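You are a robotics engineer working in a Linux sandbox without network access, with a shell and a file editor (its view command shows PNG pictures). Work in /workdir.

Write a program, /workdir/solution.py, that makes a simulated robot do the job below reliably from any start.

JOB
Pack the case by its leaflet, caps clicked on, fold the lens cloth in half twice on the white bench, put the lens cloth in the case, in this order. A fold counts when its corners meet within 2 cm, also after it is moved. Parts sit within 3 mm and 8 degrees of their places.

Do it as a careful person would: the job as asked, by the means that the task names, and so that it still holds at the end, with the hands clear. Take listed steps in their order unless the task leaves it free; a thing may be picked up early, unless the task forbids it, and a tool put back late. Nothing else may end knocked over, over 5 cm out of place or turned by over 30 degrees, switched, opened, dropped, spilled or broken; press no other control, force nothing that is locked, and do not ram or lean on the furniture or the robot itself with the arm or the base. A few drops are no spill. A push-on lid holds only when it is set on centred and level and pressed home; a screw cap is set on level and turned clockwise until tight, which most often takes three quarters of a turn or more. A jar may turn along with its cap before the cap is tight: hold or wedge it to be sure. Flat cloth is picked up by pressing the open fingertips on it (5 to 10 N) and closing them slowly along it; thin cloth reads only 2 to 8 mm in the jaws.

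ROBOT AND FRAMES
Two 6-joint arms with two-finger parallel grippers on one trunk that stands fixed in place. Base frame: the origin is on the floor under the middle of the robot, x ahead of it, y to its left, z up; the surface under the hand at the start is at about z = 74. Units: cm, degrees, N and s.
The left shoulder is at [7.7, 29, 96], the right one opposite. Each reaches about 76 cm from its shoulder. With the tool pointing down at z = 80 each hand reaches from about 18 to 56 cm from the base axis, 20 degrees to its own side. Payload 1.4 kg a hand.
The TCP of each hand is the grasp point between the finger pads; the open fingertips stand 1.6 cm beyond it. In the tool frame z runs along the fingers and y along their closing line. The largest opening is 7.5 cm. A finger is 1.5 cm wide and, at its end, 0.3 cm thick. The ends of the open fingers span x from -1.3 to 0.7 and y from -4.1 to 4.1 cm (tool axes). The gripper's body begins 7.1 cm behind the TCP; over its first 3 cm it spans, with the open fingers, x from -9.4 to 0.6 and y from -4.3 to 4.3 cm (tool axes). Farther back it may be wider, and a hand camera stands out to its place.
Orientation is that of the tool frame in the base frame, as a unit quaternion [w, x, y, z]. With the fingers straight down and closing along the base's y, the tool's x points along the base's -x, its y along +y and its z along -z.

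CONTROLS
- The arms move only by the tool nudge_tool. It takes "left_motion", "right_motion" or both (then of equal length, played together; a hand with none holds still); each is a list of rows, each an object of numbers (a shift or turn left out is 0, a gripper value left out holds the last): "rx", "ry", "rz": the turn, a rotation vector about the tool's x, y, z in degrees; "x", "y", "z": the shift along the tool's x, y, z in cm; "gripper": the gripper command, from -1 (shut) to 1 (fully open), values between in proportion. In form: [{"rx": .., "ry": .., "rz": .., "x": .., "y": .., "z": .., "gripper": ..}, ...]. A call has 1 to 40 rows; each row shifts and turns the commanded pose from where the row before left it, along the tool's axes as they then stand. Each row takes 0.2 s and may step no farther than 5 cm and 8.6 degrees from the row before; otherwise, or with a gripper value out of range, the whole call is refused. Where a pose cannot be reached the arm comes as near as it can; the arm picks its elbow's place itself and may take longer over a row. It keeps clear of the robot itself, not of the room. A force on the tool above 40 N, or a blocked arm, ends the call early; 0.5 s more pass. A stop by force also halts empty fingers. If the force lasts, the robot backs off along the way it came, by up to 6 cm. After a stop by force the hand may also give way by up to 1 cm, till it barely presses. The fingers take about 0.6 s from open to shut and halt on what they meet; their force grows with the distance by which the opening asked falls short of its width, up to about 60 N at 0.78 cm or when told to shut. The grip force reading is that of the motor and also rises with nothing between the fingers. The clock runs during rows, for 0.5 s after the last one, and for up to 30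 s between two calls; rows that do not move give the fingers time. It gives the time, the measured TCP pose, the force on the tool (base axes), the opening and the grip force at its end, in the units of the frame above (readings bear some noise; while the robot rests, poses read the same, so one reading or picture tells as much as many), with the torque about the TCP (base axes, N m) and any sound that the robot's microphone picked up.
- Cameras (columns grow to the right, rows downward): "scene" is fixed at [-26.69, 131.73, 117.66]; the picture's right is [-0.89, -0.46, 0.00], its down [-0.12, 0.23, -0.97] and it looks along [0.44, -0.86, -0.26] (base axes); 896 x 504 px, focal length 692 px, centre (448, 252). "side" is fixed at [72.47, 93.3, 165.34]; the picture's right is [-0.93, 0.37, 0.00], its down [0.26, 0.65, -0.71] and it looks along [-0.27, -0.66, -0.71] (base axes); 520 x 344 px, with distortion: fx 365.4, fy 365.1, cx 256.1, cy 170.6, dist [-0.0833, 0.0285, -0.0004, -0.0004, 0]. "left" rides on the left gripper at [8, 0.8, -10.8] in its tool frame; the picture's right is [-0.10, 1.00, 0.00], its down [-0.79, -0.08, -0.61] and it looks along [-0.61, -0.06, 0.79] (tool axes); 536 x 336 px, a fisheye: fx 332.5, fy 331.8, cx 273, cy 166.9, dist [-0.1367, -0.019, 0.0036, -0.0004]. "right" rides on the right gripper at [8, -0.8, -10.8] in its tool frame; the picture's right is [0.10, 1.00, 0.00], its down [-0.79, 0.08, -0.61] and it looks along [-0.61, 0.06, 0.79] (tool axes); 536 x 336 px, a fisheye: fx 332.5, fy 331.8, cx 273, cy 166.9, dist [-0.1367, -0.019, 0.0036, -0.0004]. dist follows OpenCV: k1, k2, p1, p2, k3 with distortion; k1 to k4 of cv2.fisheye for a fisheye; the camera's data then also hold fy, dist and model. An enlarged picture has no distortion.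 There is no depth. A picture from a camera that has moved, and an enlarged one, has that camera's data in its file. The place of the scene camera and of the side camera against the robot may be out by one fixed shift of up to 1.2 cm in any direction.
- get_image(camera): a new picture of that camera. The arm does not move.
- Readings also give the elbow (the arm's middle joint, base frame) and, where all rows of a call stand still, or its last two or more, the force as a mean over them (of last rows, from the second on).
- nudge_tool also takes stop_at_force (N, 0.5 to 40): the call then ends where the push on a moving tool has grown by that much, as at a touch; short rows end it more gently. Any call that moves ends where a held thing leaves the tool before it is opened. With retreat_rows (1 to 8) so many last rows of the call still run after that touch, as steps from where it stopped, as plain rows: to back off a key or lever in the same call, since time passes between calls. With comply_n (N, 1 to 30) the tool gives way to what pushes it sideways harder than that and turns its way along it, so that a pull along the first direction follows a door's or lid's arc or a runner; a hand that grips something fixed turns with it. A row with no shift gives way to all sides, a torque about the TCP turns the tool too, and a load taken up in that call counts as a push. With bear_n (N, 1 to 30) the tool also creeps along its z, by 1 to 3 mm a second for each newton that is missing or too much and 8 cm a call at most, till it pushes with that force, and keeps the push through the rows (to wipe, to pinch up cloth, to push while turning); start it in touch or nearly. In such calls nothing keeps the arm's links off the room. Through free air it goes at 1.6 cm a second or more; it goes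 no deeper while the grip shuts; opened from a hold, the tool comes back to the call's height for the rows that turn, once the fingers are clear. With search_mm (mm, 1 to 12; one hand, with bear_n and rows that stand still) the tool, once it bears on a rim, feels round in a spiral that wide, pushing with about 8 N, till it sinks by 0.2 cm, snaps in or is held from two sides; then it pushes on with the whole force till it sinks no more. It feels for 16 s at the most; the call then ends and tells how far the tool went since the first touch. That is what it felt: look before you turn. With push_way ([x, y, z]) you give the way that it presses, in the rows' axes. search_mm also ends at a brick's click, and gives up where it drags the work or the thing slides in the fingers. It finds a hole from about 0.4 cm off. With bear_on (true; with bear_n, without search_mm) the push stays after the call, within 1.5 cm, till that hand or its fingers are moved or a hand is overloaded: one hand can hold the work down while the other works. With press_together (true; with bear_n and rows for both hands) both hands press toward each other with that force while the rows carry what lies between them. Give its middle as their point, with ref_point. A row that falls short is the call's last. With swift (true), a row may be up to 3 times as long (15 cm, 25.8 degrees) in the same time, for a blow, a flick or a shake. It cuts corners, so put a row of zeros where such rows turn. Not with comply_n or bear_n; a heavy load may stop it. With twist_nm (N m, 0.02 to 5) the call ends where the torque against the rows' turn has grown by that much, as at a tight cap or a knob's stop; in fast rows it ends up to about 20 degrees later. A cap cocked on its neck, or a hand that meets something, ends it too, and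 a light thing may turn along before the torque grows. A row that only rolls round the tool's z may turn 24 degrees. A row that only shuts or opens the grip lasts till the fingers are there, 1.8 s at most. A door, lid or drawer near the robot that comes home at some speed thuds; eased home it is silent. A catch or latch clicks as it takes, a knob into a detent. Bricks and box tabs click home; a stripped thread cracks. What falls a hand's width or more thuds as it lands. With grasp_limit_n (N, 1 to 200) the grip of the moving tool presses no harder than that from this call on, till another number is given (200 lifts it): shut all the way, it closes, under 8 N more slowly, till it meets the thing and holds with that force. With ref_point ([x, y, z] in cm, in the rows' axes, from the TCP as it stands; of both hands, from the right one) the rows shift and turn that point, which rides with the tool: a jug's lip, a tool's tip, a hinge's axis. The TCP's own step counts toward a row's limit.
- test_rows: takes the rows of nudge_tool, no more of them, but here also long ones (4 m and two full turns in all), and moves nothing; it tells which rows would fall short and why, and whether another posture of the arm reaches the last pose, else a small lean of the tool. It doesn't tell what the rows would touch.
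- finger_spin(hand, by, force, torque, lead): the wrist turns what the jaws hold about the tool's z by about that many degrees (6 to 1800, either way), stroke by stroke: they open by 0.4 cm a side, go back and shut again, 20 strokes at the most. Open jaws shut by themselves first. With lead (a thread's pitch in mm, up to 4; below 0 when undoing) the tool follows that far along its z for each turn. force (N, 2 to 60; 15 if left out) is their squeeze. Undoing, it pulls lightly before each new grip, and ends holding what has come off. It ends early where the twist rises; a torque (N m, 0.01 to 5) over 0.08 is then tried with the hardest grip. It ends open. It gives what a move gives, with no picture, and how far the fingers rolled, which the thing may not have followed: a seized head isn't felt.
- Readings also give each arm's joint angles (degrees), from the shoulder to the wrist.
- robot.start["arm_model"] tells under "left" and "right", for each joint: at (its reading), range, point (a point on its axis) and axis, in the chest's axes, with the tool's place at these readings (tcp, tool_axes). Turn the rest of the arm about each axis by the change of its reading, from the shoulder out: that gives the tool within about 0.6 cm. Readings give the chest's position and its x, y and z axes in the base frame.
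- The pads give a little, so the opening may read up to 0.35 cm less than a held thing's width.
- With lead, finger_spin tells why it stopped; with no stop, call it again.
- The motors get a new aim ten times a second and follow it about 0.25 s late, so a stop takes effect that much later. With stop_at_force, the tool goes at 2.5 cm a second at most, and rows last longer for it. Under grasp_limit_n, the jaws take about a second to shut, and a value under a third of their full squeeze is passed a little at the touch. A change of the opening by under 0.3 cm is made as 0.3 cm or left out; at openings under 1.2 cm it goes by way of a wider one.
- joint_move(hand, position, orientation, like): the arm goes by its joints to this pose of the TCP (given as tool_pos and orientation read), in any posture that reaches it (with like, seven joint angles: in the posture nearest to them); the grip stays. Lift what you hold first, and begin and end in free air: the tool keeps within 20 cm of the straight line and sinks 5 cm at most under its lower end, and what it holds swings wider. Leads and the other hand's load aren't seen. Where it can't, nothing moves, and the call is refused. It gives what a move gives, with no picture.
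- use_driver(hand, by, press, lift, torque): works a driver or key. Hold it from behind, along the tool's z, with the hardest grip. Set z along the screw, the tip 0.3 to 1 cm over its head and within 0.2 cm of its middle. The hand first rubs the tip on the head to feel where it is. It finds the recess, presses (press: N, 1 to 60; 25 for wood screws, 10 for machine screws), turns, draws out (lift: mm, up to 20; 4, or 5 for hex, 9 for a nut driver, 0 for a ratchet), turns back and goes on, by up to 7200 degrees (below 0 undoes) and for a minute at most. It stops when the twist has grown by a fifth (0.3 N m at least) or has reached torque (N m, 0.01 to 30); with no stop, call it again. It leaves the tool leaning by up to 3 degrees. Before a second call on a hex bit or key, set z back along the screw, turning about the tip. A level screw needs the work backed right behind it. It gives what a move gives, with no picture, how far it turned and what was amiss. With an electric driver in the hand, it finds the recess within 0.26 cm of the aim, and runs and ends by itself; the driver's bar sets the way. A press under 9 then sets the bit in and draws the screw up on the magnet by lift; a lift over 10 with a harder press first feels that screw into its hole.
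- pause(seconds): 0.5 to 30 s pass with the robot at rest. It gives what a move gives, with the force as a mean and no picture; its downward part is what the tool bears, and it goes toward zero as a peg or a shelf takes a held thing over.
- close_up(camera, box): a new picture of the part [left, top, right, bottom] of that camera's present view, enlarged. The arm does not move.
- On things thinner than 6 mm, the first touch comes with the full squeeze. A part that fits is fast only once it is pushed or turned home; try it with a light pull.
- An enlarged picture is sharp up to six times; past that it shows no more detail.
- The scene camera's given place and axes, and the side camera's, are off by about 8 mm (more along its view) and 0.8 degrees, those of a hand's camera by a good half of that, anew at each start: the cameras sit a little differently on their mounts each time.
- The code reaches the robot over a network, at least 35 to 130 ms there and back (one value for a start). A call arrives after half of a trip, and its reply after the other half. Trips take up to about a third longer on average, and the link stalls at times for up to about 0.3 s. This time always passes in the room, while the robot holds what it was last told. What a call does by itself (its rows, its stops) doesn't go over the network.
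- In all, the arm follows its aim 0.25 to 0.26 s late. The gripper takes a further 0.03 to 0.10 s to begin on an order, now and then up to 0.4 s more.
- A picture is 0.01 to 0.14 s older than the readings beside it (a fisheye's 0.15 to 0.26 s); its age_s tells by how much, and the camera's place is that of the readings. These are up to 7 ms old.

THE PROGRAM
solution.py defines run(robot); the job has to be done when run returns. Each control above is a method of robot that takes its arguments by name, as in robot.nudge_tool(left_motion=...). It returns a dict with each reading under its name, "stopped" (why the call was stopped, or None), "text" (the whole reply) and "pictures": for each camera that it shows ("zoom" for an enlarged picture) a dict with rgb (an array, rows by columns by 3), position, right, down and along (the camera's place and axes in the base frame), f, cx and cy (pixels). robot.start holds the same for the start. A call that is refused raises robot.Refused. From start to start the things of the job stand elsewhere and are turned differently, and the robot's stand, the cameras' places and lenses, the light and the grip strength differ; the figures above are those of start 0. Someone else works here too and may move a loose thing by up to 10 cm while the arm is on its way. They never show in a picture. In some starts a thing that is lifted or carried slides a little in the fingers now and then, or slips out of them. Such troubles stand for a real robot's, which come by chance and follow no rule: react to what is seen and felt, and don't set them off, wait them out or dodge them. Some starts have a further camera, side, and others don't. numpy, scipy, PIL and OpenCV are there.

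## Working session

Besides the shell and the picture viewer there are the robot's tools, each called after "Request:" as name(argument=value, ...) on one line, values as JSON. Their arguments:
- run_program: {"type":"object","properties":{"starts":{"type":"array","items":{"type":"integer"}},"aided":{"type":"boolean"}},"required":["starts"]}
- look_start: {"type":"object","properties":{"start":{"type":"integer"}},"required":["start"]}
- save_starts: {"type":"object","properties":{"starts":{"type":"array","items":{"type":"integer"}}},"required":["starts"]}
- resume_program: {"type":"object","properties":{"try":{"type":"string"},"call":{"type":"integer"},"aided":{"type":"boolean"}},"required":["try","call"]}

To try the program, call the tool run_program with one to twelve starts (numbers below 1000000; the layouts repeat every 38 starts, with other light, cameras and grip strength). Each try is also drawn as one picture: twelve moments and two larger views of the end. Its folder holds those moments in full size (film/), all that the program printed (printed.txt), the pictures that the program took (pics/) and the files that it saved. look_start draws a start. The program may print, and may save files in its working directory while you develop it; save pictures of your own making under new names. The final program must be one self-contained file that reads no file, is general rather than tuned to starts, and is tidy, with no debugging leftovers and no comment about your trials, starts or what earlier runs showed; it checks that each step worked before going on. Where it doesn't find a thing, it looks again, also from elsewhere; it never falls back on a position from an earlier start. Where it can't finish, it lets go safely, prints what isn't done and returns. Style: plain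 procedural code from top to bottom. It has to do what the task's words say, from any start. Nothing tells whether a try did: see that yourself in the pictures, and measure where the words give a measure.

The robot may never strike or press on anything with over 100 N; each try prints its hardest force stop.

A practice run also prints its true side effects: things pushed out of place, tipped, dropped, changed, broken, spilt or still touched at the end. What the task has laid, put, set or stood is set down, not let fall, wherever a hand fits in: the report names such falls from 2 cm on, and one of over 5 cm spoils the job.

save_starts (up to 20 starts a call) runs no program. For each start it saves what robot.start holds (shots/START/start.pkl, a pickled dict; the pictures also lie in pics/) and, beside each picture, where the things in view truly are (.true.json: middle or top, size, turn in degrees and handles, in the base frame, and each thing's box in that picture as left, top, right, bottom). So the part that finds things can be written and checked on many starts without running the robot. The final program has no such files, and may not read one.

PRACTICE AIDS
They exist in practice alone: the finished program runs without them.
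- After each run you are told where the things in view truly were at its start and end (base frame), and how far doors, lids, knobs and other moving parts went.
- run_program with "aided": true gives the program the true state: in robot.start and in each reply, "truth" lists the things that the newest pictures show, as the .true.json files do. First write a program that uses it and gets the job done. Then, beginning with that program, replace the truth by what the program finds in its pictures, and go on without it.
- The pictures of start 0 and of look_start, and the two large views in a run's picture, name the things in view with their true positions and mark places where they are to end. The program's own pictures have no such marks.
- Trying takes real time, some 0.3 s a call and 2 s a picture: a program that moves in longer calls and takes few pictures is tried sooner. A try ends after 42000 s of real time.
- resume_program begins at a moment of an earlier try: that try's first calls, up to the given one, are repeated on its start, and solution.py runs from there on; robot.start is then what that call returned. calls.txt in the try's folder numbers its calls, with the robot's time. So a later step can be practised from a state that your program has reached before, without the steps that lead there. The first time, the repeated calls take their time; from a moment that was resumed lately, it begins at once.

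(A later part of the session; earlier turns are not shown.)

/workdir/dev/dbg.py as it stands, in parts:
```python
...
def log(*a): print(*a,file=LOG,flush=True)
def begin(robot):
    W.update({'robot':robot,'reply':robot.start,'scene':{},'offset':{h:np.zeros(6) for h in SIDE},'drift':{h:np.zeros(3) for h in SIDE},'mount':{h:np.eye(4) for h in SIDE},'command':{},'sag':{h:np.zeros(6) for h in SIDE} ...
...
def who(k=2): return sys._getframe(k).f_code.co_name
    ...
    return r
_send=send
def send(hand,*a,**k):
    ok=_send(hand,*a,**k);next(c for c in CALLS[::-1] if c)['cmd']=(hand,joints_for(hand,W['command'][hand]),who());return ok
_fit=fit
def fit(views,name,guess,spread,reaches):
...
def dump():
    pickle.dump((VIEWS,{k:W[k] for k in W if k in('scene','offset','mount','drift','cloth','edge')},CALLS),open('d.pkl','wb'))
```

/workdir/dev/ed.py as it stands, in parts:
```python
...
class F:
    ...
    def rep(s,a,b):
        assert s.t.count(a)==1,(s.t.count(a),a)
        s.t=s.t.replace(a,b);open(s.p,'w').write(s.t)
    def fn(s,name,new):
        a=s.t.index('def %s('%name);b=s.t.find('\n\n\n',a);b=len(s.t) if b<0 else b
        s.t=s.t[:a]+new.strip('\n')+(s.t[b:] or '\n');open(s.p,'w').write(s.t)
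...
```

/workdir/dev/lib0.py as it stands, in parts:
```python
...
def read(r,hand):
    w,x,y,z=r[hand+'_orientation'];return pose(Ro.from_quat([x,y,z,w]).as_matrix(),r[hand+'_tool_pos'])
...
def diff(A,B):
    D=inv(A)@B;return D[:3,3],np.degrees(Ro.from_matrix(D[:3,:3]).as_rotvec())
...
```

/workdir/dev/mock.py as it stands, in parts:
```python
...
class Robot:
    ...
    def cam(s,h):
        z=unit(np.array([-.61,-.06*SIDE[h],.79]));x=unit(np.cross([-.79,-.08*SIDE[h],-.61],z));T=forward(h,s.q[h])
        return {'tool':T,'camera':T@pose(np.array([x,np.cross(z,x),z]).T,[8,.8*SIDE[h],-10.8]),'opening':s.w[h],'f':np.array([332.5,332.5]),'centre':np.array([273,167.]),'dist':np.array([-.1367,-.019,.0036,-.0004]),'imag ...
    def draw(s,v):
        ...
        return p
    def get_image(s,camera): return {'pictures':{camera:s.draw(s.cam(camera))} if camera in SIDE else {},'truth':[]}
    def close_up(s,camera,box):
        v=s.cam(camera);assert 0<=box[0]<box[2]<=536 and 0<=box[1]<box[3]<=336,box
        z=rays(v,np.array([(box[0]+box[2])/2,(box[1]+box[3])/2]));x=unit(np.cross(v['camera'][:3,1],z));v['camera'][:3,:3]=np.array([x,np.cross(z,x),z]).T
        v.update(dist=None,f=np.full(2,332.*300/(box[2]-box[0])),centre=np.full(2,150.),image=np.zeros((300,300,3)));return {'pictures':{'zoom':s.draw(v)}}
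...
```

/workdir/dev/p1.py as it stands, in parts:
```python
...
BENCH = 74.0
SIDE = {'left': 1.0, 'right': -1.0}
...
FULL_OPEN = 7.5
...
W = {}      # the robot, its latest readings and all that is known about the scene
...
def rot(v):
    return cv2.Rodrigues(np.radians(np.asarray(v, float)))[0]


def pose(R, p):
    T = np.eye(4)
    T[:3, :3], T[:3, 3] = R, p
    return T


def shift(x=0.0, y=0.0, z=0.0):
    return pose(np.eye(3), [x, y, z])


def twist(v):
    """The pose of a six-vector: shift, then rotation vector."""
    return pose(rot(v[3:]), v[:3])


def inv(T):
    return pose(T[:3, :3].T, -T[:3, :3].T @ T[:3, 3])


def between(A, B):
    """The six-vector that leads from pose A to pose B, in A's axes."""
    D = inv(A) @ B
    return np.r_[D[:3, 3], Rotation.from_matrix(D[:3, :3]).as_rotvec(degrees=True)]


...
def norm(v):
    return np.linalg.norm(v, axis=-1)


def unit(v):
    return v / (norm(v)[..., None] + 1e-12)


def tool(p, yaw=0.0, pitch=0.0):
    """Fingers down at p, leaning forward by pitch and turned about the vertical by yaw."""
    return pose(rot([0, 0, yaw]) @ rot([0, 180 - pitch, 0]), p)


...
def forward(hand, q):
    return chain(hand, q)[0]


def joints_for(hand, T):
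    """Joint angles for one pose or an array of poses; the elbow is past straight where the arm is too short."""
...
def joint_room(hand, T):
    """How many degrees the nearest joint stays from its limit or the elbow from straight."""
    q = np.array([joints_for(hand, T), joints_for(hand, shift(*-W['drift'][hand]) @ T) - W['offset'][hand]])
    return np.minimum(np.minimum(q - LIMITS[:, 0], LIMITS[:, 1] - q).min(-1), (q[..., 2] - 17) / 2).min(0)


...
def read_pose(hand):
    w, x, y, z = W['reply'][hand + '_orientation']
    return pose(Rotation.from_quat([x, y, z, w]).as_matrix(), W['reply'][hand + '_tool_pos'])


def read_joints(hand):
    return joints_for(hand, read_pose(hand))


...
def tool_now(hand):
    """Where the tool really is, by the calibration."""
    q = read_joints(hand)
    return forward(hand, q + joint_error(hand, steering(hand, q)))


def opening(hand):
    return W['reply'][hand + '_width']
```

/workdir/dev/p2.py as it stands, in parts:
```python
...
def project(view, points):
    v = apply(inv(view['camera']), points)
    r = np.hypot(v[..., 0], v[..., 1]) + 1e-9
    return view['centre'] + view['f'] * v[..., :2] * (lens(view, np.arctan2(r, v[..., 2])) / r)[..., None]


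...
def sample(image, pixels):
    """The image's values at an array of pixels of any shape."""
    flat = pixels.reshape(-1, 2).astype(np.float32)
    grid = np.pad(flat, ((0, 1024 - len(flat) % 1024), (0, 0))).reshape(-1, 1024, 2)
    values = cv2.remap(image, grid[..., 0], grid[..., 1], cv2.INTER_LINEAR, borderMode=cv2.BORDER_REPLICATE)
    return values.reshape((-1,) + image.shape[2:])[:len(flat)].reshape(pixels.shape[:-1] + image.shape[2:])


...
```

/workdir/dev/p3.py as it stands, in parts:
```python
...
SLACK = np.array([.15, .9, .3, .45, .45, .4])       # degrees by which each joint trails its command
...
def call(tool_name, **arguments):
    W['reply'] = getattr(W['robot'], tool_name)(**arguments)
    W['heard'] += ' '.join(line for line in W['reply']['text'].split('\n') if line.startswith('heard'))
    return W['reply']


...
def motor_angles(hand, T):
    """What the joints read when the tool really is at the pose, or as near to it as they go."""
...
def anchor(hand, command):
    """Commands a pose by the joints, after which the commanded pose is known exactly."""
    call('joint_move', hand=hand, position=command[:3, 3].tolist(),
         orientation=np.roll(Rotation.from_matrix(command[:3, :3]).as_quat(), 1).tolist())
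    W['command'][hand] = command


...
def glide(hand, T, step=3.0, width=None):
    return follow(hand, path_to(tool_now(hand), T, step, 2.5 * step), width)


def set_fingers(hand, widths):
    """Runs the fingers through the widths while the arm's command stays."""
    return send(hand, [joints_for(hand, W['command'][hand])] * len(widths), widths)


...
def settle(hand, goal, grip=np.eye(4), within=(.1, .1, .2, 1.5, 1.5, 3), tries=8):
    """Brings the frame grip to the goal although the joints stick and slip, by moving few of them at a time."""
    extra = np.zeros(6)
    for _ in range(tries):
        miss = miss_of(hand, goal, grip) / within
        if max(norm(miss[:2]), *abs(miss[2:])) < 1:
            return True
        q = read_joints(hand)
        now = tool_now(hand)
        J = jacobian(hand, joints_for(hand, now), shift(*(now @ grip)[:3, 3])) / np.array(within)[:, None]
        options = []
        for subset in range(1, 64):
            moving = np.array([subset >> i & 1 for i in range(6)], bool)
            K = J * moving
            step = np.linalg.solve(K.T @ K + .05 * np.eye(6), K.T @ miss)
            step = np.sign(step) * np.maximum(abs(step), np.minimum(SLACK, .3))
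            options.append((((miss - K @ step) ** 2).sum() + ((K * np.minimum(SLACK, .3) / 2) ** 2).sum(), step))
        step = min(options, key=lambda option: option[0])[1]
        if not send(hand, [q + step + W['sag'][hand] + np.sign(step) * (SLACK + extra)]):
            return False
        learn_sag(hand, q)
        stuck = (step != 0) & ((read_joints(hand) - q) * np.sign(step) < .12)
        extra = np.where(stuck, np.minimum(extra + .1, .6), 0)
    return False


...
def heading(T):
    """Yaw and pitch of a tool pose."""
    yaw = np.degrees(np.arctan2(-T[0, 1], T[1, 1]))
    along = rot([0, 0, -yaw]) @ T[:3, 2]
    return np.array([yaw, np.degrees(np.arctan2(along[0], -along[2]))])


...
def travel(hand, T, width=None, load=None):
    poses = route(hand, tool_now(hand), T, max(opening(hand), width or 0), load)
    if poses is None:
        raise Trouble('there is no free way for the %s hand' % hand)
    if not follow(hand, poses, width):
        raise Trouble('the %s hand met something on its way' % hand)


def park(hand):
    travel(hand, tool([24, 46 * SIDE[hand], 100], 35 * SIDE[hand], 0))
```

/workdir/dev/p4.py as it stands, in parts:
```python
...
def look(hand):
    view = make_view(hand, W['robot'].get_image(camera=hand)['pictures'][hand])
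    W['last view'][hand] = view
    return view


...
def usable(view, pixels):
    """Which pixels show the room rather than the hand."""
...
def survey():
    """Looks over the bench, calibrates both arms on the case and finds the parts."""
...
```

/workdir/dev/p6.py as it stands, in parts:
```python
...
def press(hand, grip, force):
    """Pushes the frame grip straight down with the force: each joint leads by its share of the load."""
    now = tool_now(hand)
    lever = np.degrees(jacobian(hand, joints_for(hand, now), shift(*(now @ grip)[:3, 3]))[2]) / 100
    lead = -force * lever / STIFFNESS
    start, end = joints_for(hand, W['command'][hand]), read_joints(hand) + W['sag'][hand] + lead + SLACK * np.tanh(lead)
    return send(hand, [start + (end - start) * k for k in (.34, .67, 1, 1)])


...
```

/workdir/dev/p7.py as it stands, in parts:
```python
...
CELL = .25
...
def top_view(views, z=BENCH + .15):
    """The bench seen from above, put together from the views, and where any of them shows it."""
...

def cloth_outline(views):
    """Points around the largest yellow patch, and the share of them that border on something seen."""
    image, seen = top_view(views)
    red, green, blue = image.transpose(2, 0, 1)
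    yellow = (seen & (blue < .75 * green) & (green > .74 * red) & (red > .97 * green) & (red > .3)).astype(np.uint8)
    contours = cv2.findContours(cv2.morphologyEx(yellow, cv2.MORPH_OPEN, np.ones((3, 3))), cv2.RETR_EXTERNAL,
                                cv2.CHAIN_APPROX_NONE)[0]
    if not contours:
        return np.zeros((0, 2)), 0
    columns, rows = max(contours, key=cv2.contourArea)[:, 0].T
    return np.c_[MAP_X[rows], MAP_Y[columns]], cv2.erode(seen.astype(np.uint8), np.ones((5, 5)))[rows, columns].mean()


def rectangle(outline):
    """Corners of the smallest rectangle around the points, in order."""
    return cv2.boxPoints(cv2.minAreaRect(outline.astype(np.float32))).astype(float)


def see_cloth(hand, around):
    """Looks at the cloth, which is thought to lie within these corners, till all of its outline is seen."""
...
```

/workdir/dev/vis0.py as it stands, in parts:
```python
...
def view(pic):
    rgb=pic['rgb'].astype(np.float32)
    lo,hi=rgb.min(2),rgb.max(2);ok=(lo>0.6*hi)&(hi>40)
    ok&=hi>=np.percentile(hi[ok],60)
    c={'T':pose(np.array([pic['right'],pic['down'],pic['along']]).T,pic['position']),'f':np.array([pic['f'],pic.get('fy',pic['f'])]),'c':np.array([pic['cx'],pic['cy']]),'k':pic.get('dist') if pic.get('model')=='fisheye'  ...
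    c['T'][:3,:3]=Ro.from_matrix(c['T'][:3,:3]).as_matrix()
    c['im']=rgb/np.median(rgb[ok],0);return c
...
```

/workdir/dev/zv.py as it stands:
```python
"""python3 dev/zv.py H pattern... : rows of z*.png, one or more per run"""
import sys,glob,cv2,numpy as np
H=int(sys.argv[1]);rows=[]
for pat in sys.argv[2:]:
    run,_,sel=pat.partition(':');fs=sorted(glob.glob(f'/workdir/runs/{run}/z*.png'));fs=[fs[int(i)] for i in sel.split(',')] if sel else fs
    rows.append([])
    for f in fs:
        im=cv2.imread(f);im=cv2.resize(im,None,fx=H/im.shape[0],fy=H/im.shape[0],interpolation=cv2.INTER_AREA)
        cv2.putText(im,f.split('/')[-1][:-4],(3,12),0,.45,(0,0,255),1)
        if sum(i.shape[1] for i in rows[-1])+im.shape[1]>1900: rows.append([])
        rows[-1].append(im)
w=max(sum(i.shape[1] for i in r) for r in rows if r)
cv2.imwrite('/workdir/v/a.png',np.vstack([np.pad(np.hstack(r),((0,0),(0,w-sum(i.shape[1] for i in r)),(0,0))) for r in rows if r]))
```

```bash
cd /workdir/dev; python3 - <<'E'
from ed import F
f=F('p3.py')
f.fn('path_to','''
def path_to(A, B, step=3.0, turn=6.0, least=1):
    """Poses along the straight way from A to B, without A."""
    v = between(A, B)
    n = max(least, int(np.ceil(max(norm(v[:3]) / step, norm(v[3:]) / turn))))
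    return [A @ twist(v * k / n) for k in range(1, n + 1)]


def paths_to(starts, ends, step=3.0, turn=6.0):
    """Straight ways for each hand in ends, all with the same number of poses."""
    n = max(len(path_to(starts[hand], T, step, turn)) for hand, T in ends.items())
    return {hand: path_to(starts[hand], T, step, turn, n) for hand, T in ends.items()}
''')
f.fn('send','''
def send(angles, widths=None):
    """Commands each hand through its list of joint angles; tells whether all rows ran."""
    poses, grips = {hand: [W['command'][hand]] for hand in angles}, []
    for i, row in enumerate(zip(*angles.values())):
        ways = paths_to({hand: way[-1] for hand, way in poses.items()},
                        {hand: forward(hand, q) for hand, q in zip(angles, row)}, 4.9, 8.4)
        for hand, way in ways.items():
            poses[hand] += way
        grips += [{} if widths is None else {'gripper': float(min(2 * widths[i] / FULL_OPEN - 1, 1))}] * len(way)
    for i in range(0, len(grips), 40):
        rows = {hand + '_motion': [dict(zip(('x', 'y', 'z', 'rx', 'ry', 'rz'), map(float, between(A, B))), **grip)
                                   for A, B, grip in zip(way[i:], way[i + 1:], grips[i:i + 40])]
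                for hand, way in poses.items()}
        stopped = call('nudge_tool', **rows, grasp_limit_n=max(W['squeeze'][hand] for hand in angles))['stopped']
        for hand, way in poses.items():
            W['command'][hand] = way[:i + 41][-1]
            if stopped:
                anchor(hand, read_pose(hand))
        if stopped:
            return False
    return True
''')
f.fn('follow','''
def follow(ways, width=None):
    """Runs each hand along its list of poses, each joint's command leading by its dead band."""
    angles = {}
    for hand, poses in ways.items():
        q = np.array([read_joints(hand)] + [motor_angles(hand, T) for T in poses])
        angles[hand] = q[1:] + W['sag'][hand] + SLACK * np.tanh(np.diff(q, axis=0) / .05)
    return send(angles, None if width is None else [width] * len(poses))
''')
f.rep("follow(hand, path_to(tool_now(hand), T, step, 2.5 * step), width)","follow({hand: path_to(tool_now(hand), T, step, 2.5 * step)}, width)")
f.rep("send(hand, [joints_for(hand, W['command'][hand])] * len(widths), widths)","send({hand: [joints_for(hand, W['command'][hand])] * len(widths)}, widths)")
f.rep("send(hand, [q + step + W['sag'][hand] + np.sign(step) * (SLACK + extra)])","send({hand: [q + step + W['sag'][hand] + np.sign(step) * (SLACK + extra)]})")
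f.rep("follow(hand, poses, width):","follow({hand: poses}, width):")
F('p6.py').rep("send(hand, [start + (end - start) * k for k in (.34, .67, 1, 1)])","send({hand: [start + (end - start) * k for k in (.34, .67, 1, 1)]})")
d=F('dbg.py')
d.rep('''_send=send
def send(hand,*a,**k):
    ok=_send(hand,*a,**k);next(c for c in CALLS[::-1] if c)['cmd']=(hand,joints_for(hand,W['command'][hand]),who());return ok
''','')
f=F('p7.py')
f.fn('pinch','''
def see_corner(view, corner, sides):
    """Where the view shows a corner of the cloth that is thought to be here, with edges along the two sides."""
    across = np.arange(-2.5, 2.51, .05)
    for reach in (2.2, 1):
        offsets = []
        for along, inward in (sides, sides[::-1]):
            places = corner + np.arange(1, 6, .25)[:, None, None] * along + across[:, None] * inward
            pixels = project(view, np.dstack([places, np.full(places.shape[:2], BENCH + .15)]))
            yellow, seen = yellowness(sample(view['image'], pixels)), usable(view, pixels)
            step = np.where(seen[:, 12:] & seen[:, :-12] & (abs(across[6:-6]) < reach), yellow[:, 12:] - yellow[:, :-12], 0)
            found = [np.average(across[6:-6], weights=np.maximum(s - .7 * s.max(), 0)) for s in step if s.max() > .5]
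            if len(found) < 3:
                return None
            offsets.append(np.median(found))
        corner = corner + offsets[0] * sides[1] + offsets[1] * sides[0]
    return corner


def pinch(hand, down, width, force=7):
    """Presses the open fingertips on the cloth, with the tool at this pose, and closes them along it."""
    tip = shift(.7 * np.sign(heading(down)[1]), 0, 1.6)
    settle(hand, shift(z=.8) @ down, within=(.15, .15, .4, 1, 1, 3))
    glide(hand, shift(z=-.2) @ down, .4)
    for _ in range(3):
        height = tool_now(hand)[2, 3]
        press(hand, tip, force)
        if height - tool_now(hand)[2, 3] < .6:
            break
    W['squeeze'][hand] = 200
    if not set_fingers(hand, np.r_[np.arange(width, 1.2, -.35), 0, 0]):
        press(hand, tip, force)
        set_fingers(hand, [0, 0])
    press(hand, tip, 0)
    return opening(hand) > .08
''')
f.rep('''def cloth_outline''','''def yellowness(colours):
    """1 for the cloth and 0 for the bench, in light and in shade."""
    red, green, blue = np.moveaxis(colours, -1, 0)
    return np.clip((1 - blue / (green + 1e-3)) / .55, 0, 1) * (green > .7 * red) * (red > .95 * green) * (red > .25)


def cloth_outline''')
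f.rep('''    red, green, blue = image.transpose(2, 0, 1)
    yellow = (seen & (blue < .75 * green) & (green > .74 * red) & (red > .97 * green) & (red > .3)).astype(np.uint8)
''','''    yellow = (seen & (yellowness(image) > .5)).astype(np.uint8)
''')
E
cat > cx.py <<'E'
import glob
START=int(os.getcwd().split('start')[-1]) if 'start' in os.getcwd() else 0
def save(tag,im): cv2.imwrite(f'z{len(glob.glob("z*.png")):02d}_{tag}.png',im)
def true_cloth(tag=None,pic=False):
    r=W['robot'].get_image(camera='scene');t=[t for t in r.get('truth',[]) if t['name']=='lens cloth']
    if not t: return None
    c=np.array(t[0]['own_corners'])
    if tag: log(tag,c.round(1).tolist(),'open',t[0]['lies_open'],'top',t[0]['top_z'],'gaps',np.array([norm(c[i]-c[i-1]) for i in range(4)]).round(1))
    if pic:
        p=r['pictures']['scene'];e=np.r_[c.mean(0)[:2],79]-p['position'];u=p['cx']+p['f']*(e@p['right'])/(e@p['along']);v=p['cy']+p['f']*(e@p['down'])/(e@p['along']);u=int(np.clip(u,130,766));v=int(np.clip(v,80,424))
        save(tag,W['robot'].close_up(camera='scene',box=[u-130,v-80,u+130,v+80])['pictures']['zoom']['rgb'][...,::-1])
    return c
def shot(tag,hand):
    v=look(hand);save(tag+hand[0],(v['image']*v['white']).clip(0,255).astype(np.uint8)[:,60:480,::-1]);return v
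def topdump(tag,views,outline):
    im,seen=top_view(views);im=(im[...,::-1]*190).clip(0,255).astype(np.uint8);c=outline.mean(0);i,j=int((c[0]-10)/CELL),int((c[1]+55)/CELL)
    im=np.pad(im,((90,90),(90,90),(0,0)))[i+20:i+160,j+20:j+160][::-1,::-1];save(tag,cv2.resize(im,None,fx=2,fy=2))
    R=rectangle(outline);log(tag,'rect',R.round(1).tolist(),norm(R[0]-R[1]).round(1),norm(R[1]-R[2]).round(1),len(views))
E
cat > x8.py <<'E'
def both(ends,step=2): return follow(paths_to({h:tool_now(h) for h in ends},ends,step,2.5*step))
def run(robot):
    begin(robot);var=START//38%4
    try:
        views=survey();o,whole=cloth_outline(views)
        o,views=see_cloth('left',rectangle(o));R=rectangle(o);C0=true_cloth('flat')
        near=R[np.argsort(R[:,0])[:2]];near=near[np.argsort(-near[:,1])];far=R[np.argsort(R[:,0])[2:]];v=unit(far.mean(0)-near.mean(0));yaw=np.degrees(np.arctan2(v[1],v[0]))
        axis=np.array([-v[1],v[0]]);tip={};idx={};off={};Rp={}
        for hand,corner in zip(SIDE,near):
            s=SIDE[hand];u=-s*axis;w=3.5
            turn,pitch,du,dv=[(0,35,.6+w/2,1.),(90,15,1.,.6+w/2),(45,30,1.8,1.8),(90,15,1.,.6+w/2)][var]
            tip[hand]=shift(.7,0,1.6);idx[hand]=norm(C0[:,:2]-corner).argmin()
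            def down(c): return tool([*(c+u*du+v*dv),BENCH],yaw-s*turn,pitch)@inv(tip[hand])
            if hand=='right': c=true_cloth()
            log(hand,'room',joint_room(hand,down(corner)).round());travel(hand,shift(z=2.5)@down(corner),w)
            seen=see_corner(shot('pre',hand),corner,(u,v));c=true_cloth();c=c[idx[hand],:2] if c is not None else corner;log('corner',corner,seen,'true',c);off[hand]=seen-c
            log('pinch',pinch(hand,down(seen),w),opening(hand),'z',(tool_now(hand)@tip[hand])[2,3].round(2));shot('pinch',hand);Rp[hand]=tool_now(hand)[:3,:3]
        P={h:(tool_now(h)@tip[h])[:3,3] for h in SIDE};mid=(P['left']+P['right'])/2;half=norm(P['left']-P['right'])/2-.3;A=np.r_[axis,0];V=np.r_[v,0]
        roll=[35,0,30,35][var]
        def at(d,z,k): return {h:pose(rot(A*roll*k)@Rp[h],np.r_[(mid+V*d+A*half*SIDE[h])[:2],BENCH+z])@inv(tip[h]) for h in SIDE}
        def rel(tag,pic=False):
            c=true_cloth(tag,pic)
            if c is not None:
                for h in SIDE: log('   ',h,'w',opening(h),'corner-tip',c[idx[h]]+np.r_[off[h],0]-(tool_now(h)@tip[h])[:3,3],'room',joint_room(h,tool_now(h)).round())
            return c
        both(at(-1,3,0),1);both(at(-4,10,0));both(at(-8,14,0));c=rel('up',True)
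        for h in SIDE: shot('up',h)
        rest=[i for i in range(4) if i not in idx.values()]
        d=(c[rest].mean(0)[:2]+(off['left']+off['right'])/2-mid[:2])@v;log('target',d)
        both(at(d-14,13.5,.3));both(at(d-4,5.5,.8));rel('near',True)
        for h in SIDE: shot('near',h)
        both(at(d-.5,1.2,1),1);rel('down')
        for h in SIDE: shot('down',h)
        send({h:[joints_for(h,W['command'][h])]*3 for h in SIDE},[1.3,2.5,2.5]);both(at(d-.5,6,1),1);rel('open')
        for h in SIDE: shot('open',h)
        park('right');o,views=see_cloth('left',R);topdump('fold',views,o);true_cloth('end')
    except Exception: log(traceback.format_exc());print('FAILED',traceback.format_exc()[-150:])
    dump()
E
./mk.sh p1.py p2.py p3.py p4.py p5.py p6.py p7.py dbg.py cx.py x8.py; timeout 550 python3 mock.py 4; tail -12 /tmp/mock/log.txt
```

```text
FAILED 1.6);idx[hand]=norm(C0[:,:2]-corner).argmin()
                                             ~~^^^^^^
TypeError: 'NoneType' object is not subscriptable

MOCK 4 done 21 calls 62 s sim 24 s real
Traceback (most recent call last):
  File "/workdir/solution.py", line 1360, in run
    tip[hand]=shift(.7,0,1.6);idx[hand]=norm(C0[:,:2]-corner).argmin()
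                                             ~~^^^^^^
TypeError: 'NoneType' object is not subscriptable
```

```bash
cd /workdir/dev; python3 - <<'E'
s=open('mock.py').read()
s=s.replace("if camera in SIDE else {},'truth':[]}","if camera in SIDE else {camera:s.draw(s.cam('left'))},'truth':[s.T['lens cloth']]}")
s=s.replace("        v=s.cam(camera);assert","        if camera not in SIDE: return {'pictures':{'zoom':s.draw(s.cam('left'))}}\n        v=s.cam(camera);assert")
open('mock.py','w').write(s)
E
timeout 550 python3 mock.py 4; tail -32 /tmp/mock/log.txt | cut -c1-150
```

```text
FAILED r/solution.py", line 674, in travel
    raise Trouble('there is no free way for the %s hand' % hand)
Trouble: there is no free way for the right hand

MOCK 4 done 45 calls 136 s sim 30 s real
left room 21.0
corner [33.4  40.24] [33.03 40.45] true [33.2 40.5]
   settle True 1 [ 0.09  0.04 -0.16  0.01 -0.6  -0.29]
pinch False 0.0 z 70.68
right room 26.0
corner [32.72 12.17] [32.56 12.41] true [32.8 12.4]
   settle True 1 [ 0.03  0.07  0.1   0.15 -0.18  0.01]
pinch False 0.0 z 65.63
up [[33.2, 40.5, 74.1], [32.8, 12.4, 74.1], [61.1, 11.4, 74.1], [61.6, 39.5, 74.1]] open 1.0 top 74.2 gaps [28.4 28.1 28.3 28.1]
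    left w 0.0 corner-tip [ 12.64   4.21 -13.88] room 29.0
    right w 0.0 corner-tip [ 12.8    2.81 -13.83] room 13.0
target 33.00004054019124
near [[33.2, 40.5, 74.1], [32.8, 12.4, 74.1], [61.1, 11.4, 74.1], [61.6, 39.5, 74.1]] open 1.0 top 74.2 gaps [28.4 28.1 28.3 28.1]
    left w 0.0 corner-tip [-17.71   5.82  -2.  ] room 1.0
    right w 0.0 corner-tip [-9.26 14.6  -0.91] room 1.0
down [[33.2, 40.5, 74.1], [32.8, 12.4, 74.1], [61.1, 11.4, 74.1], [61.6, 39.5, 74.1]] open 1.0 top 74.2 gaps [28.4 28.1 28.3 28.1]
    left w 0.0 corner-tip [-15.7    6.36   1.95] room 1.0
    right w 0.0 corner-tip [-8.56 16.45  1.97] room 1.0
open [[33.2, 40.5, 74.1], [32.8, 12.4, 74.1], [61.1, 11.4, 74.1], [61.6, 39.5, 74.1]] open 1.0 top 74.2 gaps [28.4 28.1 28.3 28.1]
    left w 2.5 corner-tip [-17.27   6.2   -1.  ] room 1.0
    right w 2.5 corner-tip [-9.63 15.74 -0.42] room 1.0
Traceback (most recent call last):
  File "/workdir/solution.py", line 1384, in run
    park('right');o,views=see_cloth('left',R);topdump('fold',views,o);true_cloth('end')
    ~~~~^^^^^^^^^
  File "/workdir/solution.py", line 680, in park
    travel(hand, tool([24, 46 * SIDE[hand], 100], 35 * SIDE[hand], 0))
    ~~~~~~^^^^^^^^^^^^^^^^^^^^^^^^^^^^^^^^^^^^^^^^^^^^^^^^^^^^^^^^^^^^
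  File "/workdir/solution.py", line 674, in travel
    raise Trouble('there is no free way for the %s hand' % hand)
Trouble: there is no free way for the right hand
```

Request:
run_program(starts=[26,64,102,140], aided=true)

```text
start 26: the program ran to its end; ended at 156 s after 101 calls; force stops 1, the hardest at 50 N; side effects: none; picture: runs/024_start26/film.png
truly, at the start (base frame, cm): polish tin middle [24.5, -43.8, 75.6], turned -166.0 degrees; eye loupe middle [31.7, -46.7, 75.8], turned -68.0 degrees; lens brush middle [36.9, -8.7, 77.8], turned 71.0 degrees; dust blower middle [27.4, -25.4, 78.6], turned -96.0 degrees; swab tube middle [21.1, -27.7, 77.5], turned 174.0 degrees; lens cleaner middle [30.7, -11.7, 78.1], turned -71.0 degrees; cleaner cap middle [26.6, -4.8, 75.3], turned -125.0 degrees; swab cap middle [34.0, -21.5, 74.7], turned 68.0 degrees; polish cap middle [30.3, -33.4, 74.6], turned 87.0 degrees; lens cloth middle [45.2, 15.0, 74.0], its own corners [[28.1, 26.5, 74.1], [33.5, -1.1, 74.1], [61.4, 3.9, 74.1], [56.0, 31.5, 74.1]], 100% lying open; white bench top [54.0, -11.5, 74.0], turned -90.0 degrees; case top [48.0, -35.9, 74.5], turned -90.0 degrees; blue case middle [48.0, -29.5, 75.2], turned -90.0 degrees
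truly, at the end (base frame, cm): polish tin middle [24.5, -43.8, 75.6], turned -166.0 degrees; eye loupe middle [31.7, -46.7, 75.8], turned -68.0 degrees; lens brush middle [36.9, -8.7, 77.8], turned 71.0 degrees; dust blower middle [27.4, -25.4, 78.6], turned -96.0 degrees; swab tube middle [21.1, -27.7, 77.5], turned 174.0 degrees; lens cleaner middle [30.7, -11.7, 78.1], turned -71.0 degrees; cleaner cap middle [26.6, -4.8, 75.3], turned -125.0 degrees; swab cap middle [34.0, -21.5, 74.7], turned 68.0 degrees; polish cap middle [30.3, -33.4, 74.6], turned 87.0 degrees; lens cloth middle [46.7, 9.5, 74.4], its own corners [[29.8, 11.6, 74.1], [45.6, -4.8, 74.1], [59.5, -0.4, 74.1], [52.2, 26.8, 74.1]], 70% lying open; white bench top [54.0, -11.5, 74.0], turned -90.0 degrees; case top [48.0, -35.9, 74.5], turned -90.0 degrees; leaflet middle [72.5, -25.2, 87.3], turned -81.0 degrees; blue case middle [48.0, -29.5, 75.2], turned -90.0 degrees

start 64: the program ran to its end; ended at 134 s after 90 calls; force stops 0; side effects: none; picture: runs/024_start64/film.png
truly, at the start (base frame, cm): polish tin middle [24.5, -43.8, 75.6], turned -166.0 degrees; eye loupe middle [31.7, -46.7, 75.8], turned -68.0 degrees; lens brush middle [36.9, -8.7, 77.8], turned 71.0 degrees; dust blower middle [27.4, -25.4, 78.6], turned -96.0 degrees; swab tube middle [21.1, -27.7, 77.5], turned 174.0 degrees; lens cleaner middle [30.7, -11.7, 78.1], turned -71.0 degrees; cleaner cap middle [26.6, -4.8, 75.3], turned -125.0 degrees; swab cap middle [34.0, -21.5, 74.7], turned 68.0 degrees; polish cap middle [30.3, -33.4, 74.6], turned 87.0 degrees; lens cloth middle [45.2, 15.0, 74.0], its own corners [[28.1, 26.5, 74.1], [33.5, -1.1, 74.1], [61.4, 3.9, 74.1], [56.0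, 31.5, 74.1]], 100% lying open; white bench top [54.0, -11.5, 74.0], turned -90.0 degrees; case top [48.0, -35.9, 74.5], turned -90.0 degrees; blue case middle [48.0, -29.5, 75.2], turned -90.0 degrees; leaflet middle [72.5, -25.2, 87.3], turned -81.0 degrees
truly, at the end (base frame, cm): polish tin middle [24.5, -43.8, 75.6], turned -166.0 degrees; eye loupe middle [31.7, -46.7, 75.8], turned -68.0 degrees; lens brush middle [36.9, -8.7, 77.8], turned 71.0 degrees; dust blower middle [27.4, -25.4, 78.6], turned -96.0 degrees; swab tube middle [21.1, -27.7, 77.5], turned 174.0 degrees; lens cleaner middle [30.7, -11.7, 78.1], turned -71.0 degrees; cleaner cap middle [26.6, -4.8, 75.3], turned -125.0 degrees; swab cap middle [34.0, -21.5, 74.7], turned 68.0 degrees; polish cap middle [30.3, -33.4, 74.6], turned 87.0 degrees; lens cloth middle [36.0, 13.7, 74.3], its own corners [[37.1, 28.1, 74.3], [41.0, 0.8, 74.3], [43.6, 1.1, 74.1], [38.2, 28.7, 74.1]], 46% lying open; white bench top [54.0, -11.5, 74.0], turned -90.0 degrees; case top [48.0, -35.9, 74.5], turned -90.0 degrees; leaflet middle [72.5, -25.2, 87.3], turned -81.0 degrees; blue case middle [48.0, -29.5, 75.2], turned -90.0 degrees

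start 102: the program ran to its end; ended at 137 s after 93 calls; force stops 0; side effects: none; picture: runs/024_start102/film.png
truly, at the start (base frame, cm): polish tin middle [24.5, -43.8, 75.6], turned -166.0 degrees; eye loupe middle [31.7, -46.7, 75.8], turned -68.0 degrees; lens brush middle [36.9, -8.7, 77.8], turned 71.0 degrees; dust blower middle [27.4, -25.4, 78.6], turned -96.0 degrees; swab tube middle [21.1, -27.7, 77.5], turned 174.0 degrees; lens cleaner middle [30.7, -11.7, 78.1], turned -71.0 degrees; cleaner cap middle [26.6, -4.8, 75.3], turned -125.0 degrees; swab cap middle [34.0, -21.5, 74.7], turned 68.0 degrees; polish cap middle [30.3, -33.4, 74.6], turned 87.0 degrees; lens cloth middle [45.2, 15.0, 74.0], its own corners [[28.1, 26.5, 74.1], [33.5, -1.1, 74.1], [61.4, 3.9, 74.1], [56.0, 31.5, 74.1]], 100% lying open; white bench top [54.0, -11.5, 74.0], turned -90.0 degrees; case top [48.0, -35.9, 74.5], turned -90.0 degrees; blue case middle [48.0, -29.5, 75.2], turned -90.0 degrees; leaflet middle [72.5, -25.2, 87.3], turned -81.0 degrees
truly, at the end (base frame, cm): polish tin middle [24.5, -43.8, 75.6], turned -166.0 degrees; eye loupe middle [31.7, -46.7, 75.8], turned -68.0 degrees; lens brush middle [36.9, -8.7, 77.8], turned 71.0 degrees; dust blower middle [27.4, -25.4, 78.6], turned -96.0 degrees; swab tube middle [21.1, -27.7, 77.5], turned 174.0 degrees; lens cleaner middle [30.7, -11.7, 78.1], turned -71.0 degrees; cleaner cap middle [26.6, -4.8, 75.3], turned -125.0 degrees; swab cap middle [34.0, -21.5, 74.7], turned 68.0 degrees; polish cap middle [30.3, -33.4, 74.6], turned 87.0 degrees; lens cloth middle [41.5, 14.3, 74.5], its own corners [[42.9, 28.4, 75.2], [41.3, 1.2, 74.3], [47.6, 1.7, 74.1], [42.4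, 29.4, 74.1]], 42% lying open; white bench top [54.0, -11.5, 74.0], turned -90.0 degrees; case top [48.0, -35.9, 74.5], turned -90.0 degrees; blue case middle [48.0, -29.5, 75.2], turned -90.0 degrees

start 140: the program ran to its end; ended at 144 s after 92 calls; force stops 0; side effects: none; picture: runs/024_start140/film.png
truly, at the start (base frame, cm): polish tin middle [24.5, -43.8, 75.6], turned -166.0 degrees; eye loupe middle [31.7, -46.7, 75.8], turned -68.0 degrees; lens brush middle [36.9, -8.7, 77.8], turned 71.0 degrees; dust blower middle [27.4, -25.4, 78.6], turned -96.0 degrees; swab tube middle [21.1, -27.7, 77.5], turned 174.0 degrees; lens cleaner middle [30.7, -11.7, 78.1], turned -71.0 degrees; cleaner cap middle [26.6, -4.8, 75.3], turned -125.0 degrees; swab cap middle [34.0, -21.5, 74.7], turned 68.0 degrees; polish cap middle [30.3, -33.4, 74.6], turned 87.0 degrees; lens cloth middle [45.2, 15.0, 74.0], its own corners [[28.1, 26.5, 74.1], [33.5, -1.1, 74.1], [61.4, 3.9, 74.1], [56.0, 31.5, 74.1]], 100% lying open; white bench top [54.0, -11.5, 74.0], turned -90.0 degrees; case top [48.0, -35.9, 74.5], turned -90.0 degrees; blue case middle [48.0, -29.5, 75.2], turned -90.0 degrees; leaflet middle [72.5, -25.2, 87.3], turned -81.0 degrees
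truly, at the end (base frame, cm): polish tin middle [24.5, -43.8, 75.6], turned -166.0 degrees; eye loupe middle [31.7, -46.7, 75.8], turned -68.0 degrees; lens brush middle [36.9, -8.7, 77.8], turned 71.0 degrees; dust blower middle [27.4, -25.4, 78.6], turned -96.0 degrees; swab tube middle [21.1, -27.7, 77.5], turned 174.0 degrees; lens cleaner middle [30.7, -11.7, 78.1], turned -71.0 degrees; cleaner cap middle [26.6, -4.8, 75.3], turned -125.0 degrees; swab cap middle [34.0, -21.5, 74.7], turned 68.0 degrees; polish cap middle [30.3, -33.4, 74.6], turned 87.0 degrees; lens cloth middle [35.7, 13.9, 74.3], its own corners [[37.2, 28.5, 74.3], [38.7, 1.3, 74.3], [43.9, 1.5, 74.1], [37.5, 28.9, 74.1]], 47% lying open; white bench top [54.0, -11.5, 74.0], turned -90.0 degrees; case top [48.0, -35.9, 74.5], turned -90.0 degrees; blue case middle [48.0, -29.5, 75.2], turned -90.0 degrees; leaflet middle [72.5, -25.2, 87.3], turned -81.0 degrees
```

```bash
cd /workdir; for s in 26 64 102 140; do echo == $s; grep -v '^   fit\|settle\|^flat\|room [0-9.]*$' runs/024_start$s/log.txt | cut -c1-150 | sed -e 's/\[\[.*\]\] open/open/'; grep 'corner-tip' runs/024_start$s/log.txt | sed -n '1,2p;5,6p'; done; ls runs/024_start64/z*
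```

```text
== 26
   ! 41 None left hand out of reach, approached as far as the arm can: row 15 (row 15: the arm would meet the robot's body; short by 1.7 cm and 0.0 de
corner [28.06 26.63] [28.41 26.55] true [28.1 26.5]
   ! 43 None left hand out of reach, approached as far as the arm can: row 1 (row 1: the arm would meet the robot's body; short by 0.8 cm and 1.0 degr
   ! 44 None left hand out of reach, approached as far as the arm can: row 1 (row 1: the arm would meet the robot's body; short by 1.5 cm and 2.0 degr
   ! 51 None left hand out of reach, approached as far as the arm can: row 13 (row 13: the arm would meet the robot's body; short by 0.3 cm and 0.0 de
pinch False 0.0 z 92.3
corner [32.92 -1.71] [32.91 -1.42] true [33.5 -1.1]
pinch True 0.16 z 74.23
   ! 67 None right hand out of reach, approached as far as the arm can: row 2 (row 2: the arm would meet the robot's body; short by 1.0 cm and 1.0 deg
   ! 68 stopped in row 4 (right hand): the force on the tool passed its limit at 50 N (the readings are from after the stop); the commanded pose is no
up open 1.0 top 75.5 gaps [28.5 24.5 27.  28.2]
target 24.745232959833473
near open 0.69 top 77.2 gaps [27.  20.9 14.9 28.2]
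    right w 0.16 corner-tip [-2.03 -0.95 -0.83] room -1.0
down open 0.69 top 77.3 gaps [27.  21.2 14.7 28.2]
    right w 0.16 corner-tip [-1.67 -0.94 -0.34] room -1.0
   ! 80 None right hand out of reach, approached as far as the arm can: row 1 (row 1: the arm can't take that pose from this posture; short by 0.0 cm 
open open 0.7 top 76.7 gaps [27.1 22.8 14.6 28.2]
fold rect [[27.4, 18.7], [36.1, -8.0], [60.7, -0.1], [52.0, 26.6]] 28.1 25.8 3
end open 0.7 top 76.7 gaps [27.1 22.8 14.6 28.2]
    left w 0.0 corner-tip [ -4.73  -5.1  -22.46] room 37.0
    right w 0.16 corner-tip [-1.21 -1.22 -0.23] room 48.0
    left w 0.0 corner-tip [-20.47 -20.35   0.15] room 1.0
    right w 0.16 corner-tip [-1.67 -0.94 -0.34] room -1.0
== 64
corner [27.92 26.49] [28.67 26.33] true [28.1 26.5]
pinch True 0.19 z 74.01
corner [32.76 -1.48] [32.58 -0.86] true [33.  -0.8]
pinch True 0.17 z 74.31
up open 0.64 top 89.2 gaps [20.5 27.2 20.6 28.1]
target 8.082874490601808
near open 0.47 top 80.7 gaps [ 5.9 27.3  6.1 28.1]
down open 0.46 top 76.5 gaps [ 1.5 27.2  2.  28.1]
open open 0.46 top 75.7 gaps [ 1.3 27.6  2.6 28.1]
fold rect [[26.3, 27.1], [29.6, -2.1], [43.2, -0.6], [39.9, 28.6]] 29.4 13.6 3
end open 0.46 top 75.7 gaps [ 1.3 27.6  2.6 28.1]
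    left w 0.17 corner-tip [-0.11  1.34 -1.34] room 34.0
    right w 0.17 corner-tip [-0.36 -0.9  -1.43] room 38.0
    left w 0.17 corner-tip [-0.68  1.05 -0.59] room 43.0
    right w 0.17 corner-tip [-1.21 -1.   -0.87] room 26.0
== 102
corner [28.04 26.46] [28.29 26.54] true [28.1 26.5]
   ! 45 None left hand out of reach, approached as far as the arm can: row 3 (row 3: the arm would meet the robot's body; short by 0.6 cm and 1.0 degr
pinch True 0.18 z 74.06
corner [32.94 -1.86] [32.78 -0.18] true [32.9 -0.1]
pinch True 0.15 z 74.28
   ! 60 None left hand out of reach, approached as far as the arm can: row 2 (row 2: the arm would meet the robot's body; short by 0.7 cm and 0.0 degr
up open 0.73 top 87.9 gaps [24.2 24.7 24.1 28.1]
target 12.721390492819356
near open 0.41 top 79.8 gaps [ 6.7 24.6  6.2 28.1]
   ! 67 None right hand out of reach, approached as far as the arm can: row 1 (row 1: the arm can't take that pose from this posture; short by 1.9 cm 
down open 0.41 top 78.0 gaps [ 4.6 25.   5.  28.2]
open open 0.42 top 76.3 gaps [ 1.6 27.3  6.3 28.2]
fold rect [[34.5, 28.8], [35.4, -0.8], [48.6, -0.4], [47.7, 29.2]] 29.6 13.2 4
end open 0.42 top 76.3 gaps [ 1.6 27.3  6.3 28.2]
    left w 0.18 corner-tip [-2.23  0.33  0.35] room 19.0
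    right w 0.15 corner-tip [-0.56 -2.19  0.38] room 50.0
    left w 0.18 corner-tip [-1.79  0.43  1.4 ] room 38.0
    right w 0.15 corner-tip [-0.9  -2.06  0.87] room 2.0
== 140
corner [27.89 26.4 ] [28.43 26.7 ] true [28.1 26.5]
pinch True 0.17 z 73.84
corner [32.71 -1.71] [32.93 -0.62] true [33.  -0.8]
pinch True 0.17 z 74.3
up open 0.63 top 89.7 gaps [20.2 26.9 20.3 28.2]
target 7.9541371184826986
near open 0.47 top 80.6 gaps [ 6.2 26.5  4.4 28.2]
down open 0.46 top 76.2 gaps [ 1.4 26.2  4.4 28.1]
    right w 0.17 corner-tip [-1.39 -0.74 -0.27] room -1.0
open open 0.46 top 76.1 gaps [ 0.6 27.3  5.5 28.2]
fold rect [[26.4, 27.1], [30.4, -1.9], [43.4, -0.1], [39.3, 28.9]] 29.3 13.1 4
end open 0.47 top 76.3 gaps [ 0.5 27.2  5.2 28.1]
    left w 0.17 corner-tip [ 0.02  1.18 -1.07] room 34.0
    right w 0.17 corner-tip [ 0.11 -0.82 -1.5 ] room 37.0
    left w 0.17 corner-tip [-0.66  1.02 -0.31] room 9.0
    right w 0.17 corner-tip [-1.39 -0.74 -0.27] room -1.0
runs/024_start64/z00_prel.png
runs/024_start64/z01_pinchl.png
runs/024_start64/z02_prer.png
runs/024_start64/z03_pinchr.png
runs/024_start64/z04_up.png
runs/024_start64/z05_upl.png
runs/024_start64/z06_upr.png
runs/024_start64/z07_near.png
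runs/024_start64/z08_nearl.png
runs/024_start64/z09_nearr.png
runs/024_start64/z10_downl.png
runs/024_start64/z11_downr.png
runs/024_start64/z12_openl.png
runs/024_start64/z13_openr.png
runs/024_start64/z14_fold.png
```

```bash
cd /workdir; python3 dev/zv.py 250 024_start64:2,3,6,7,9,11,13,12,14 024_start102:3,13,14 024_start140:11,13,14
```

```text
(no output)
```

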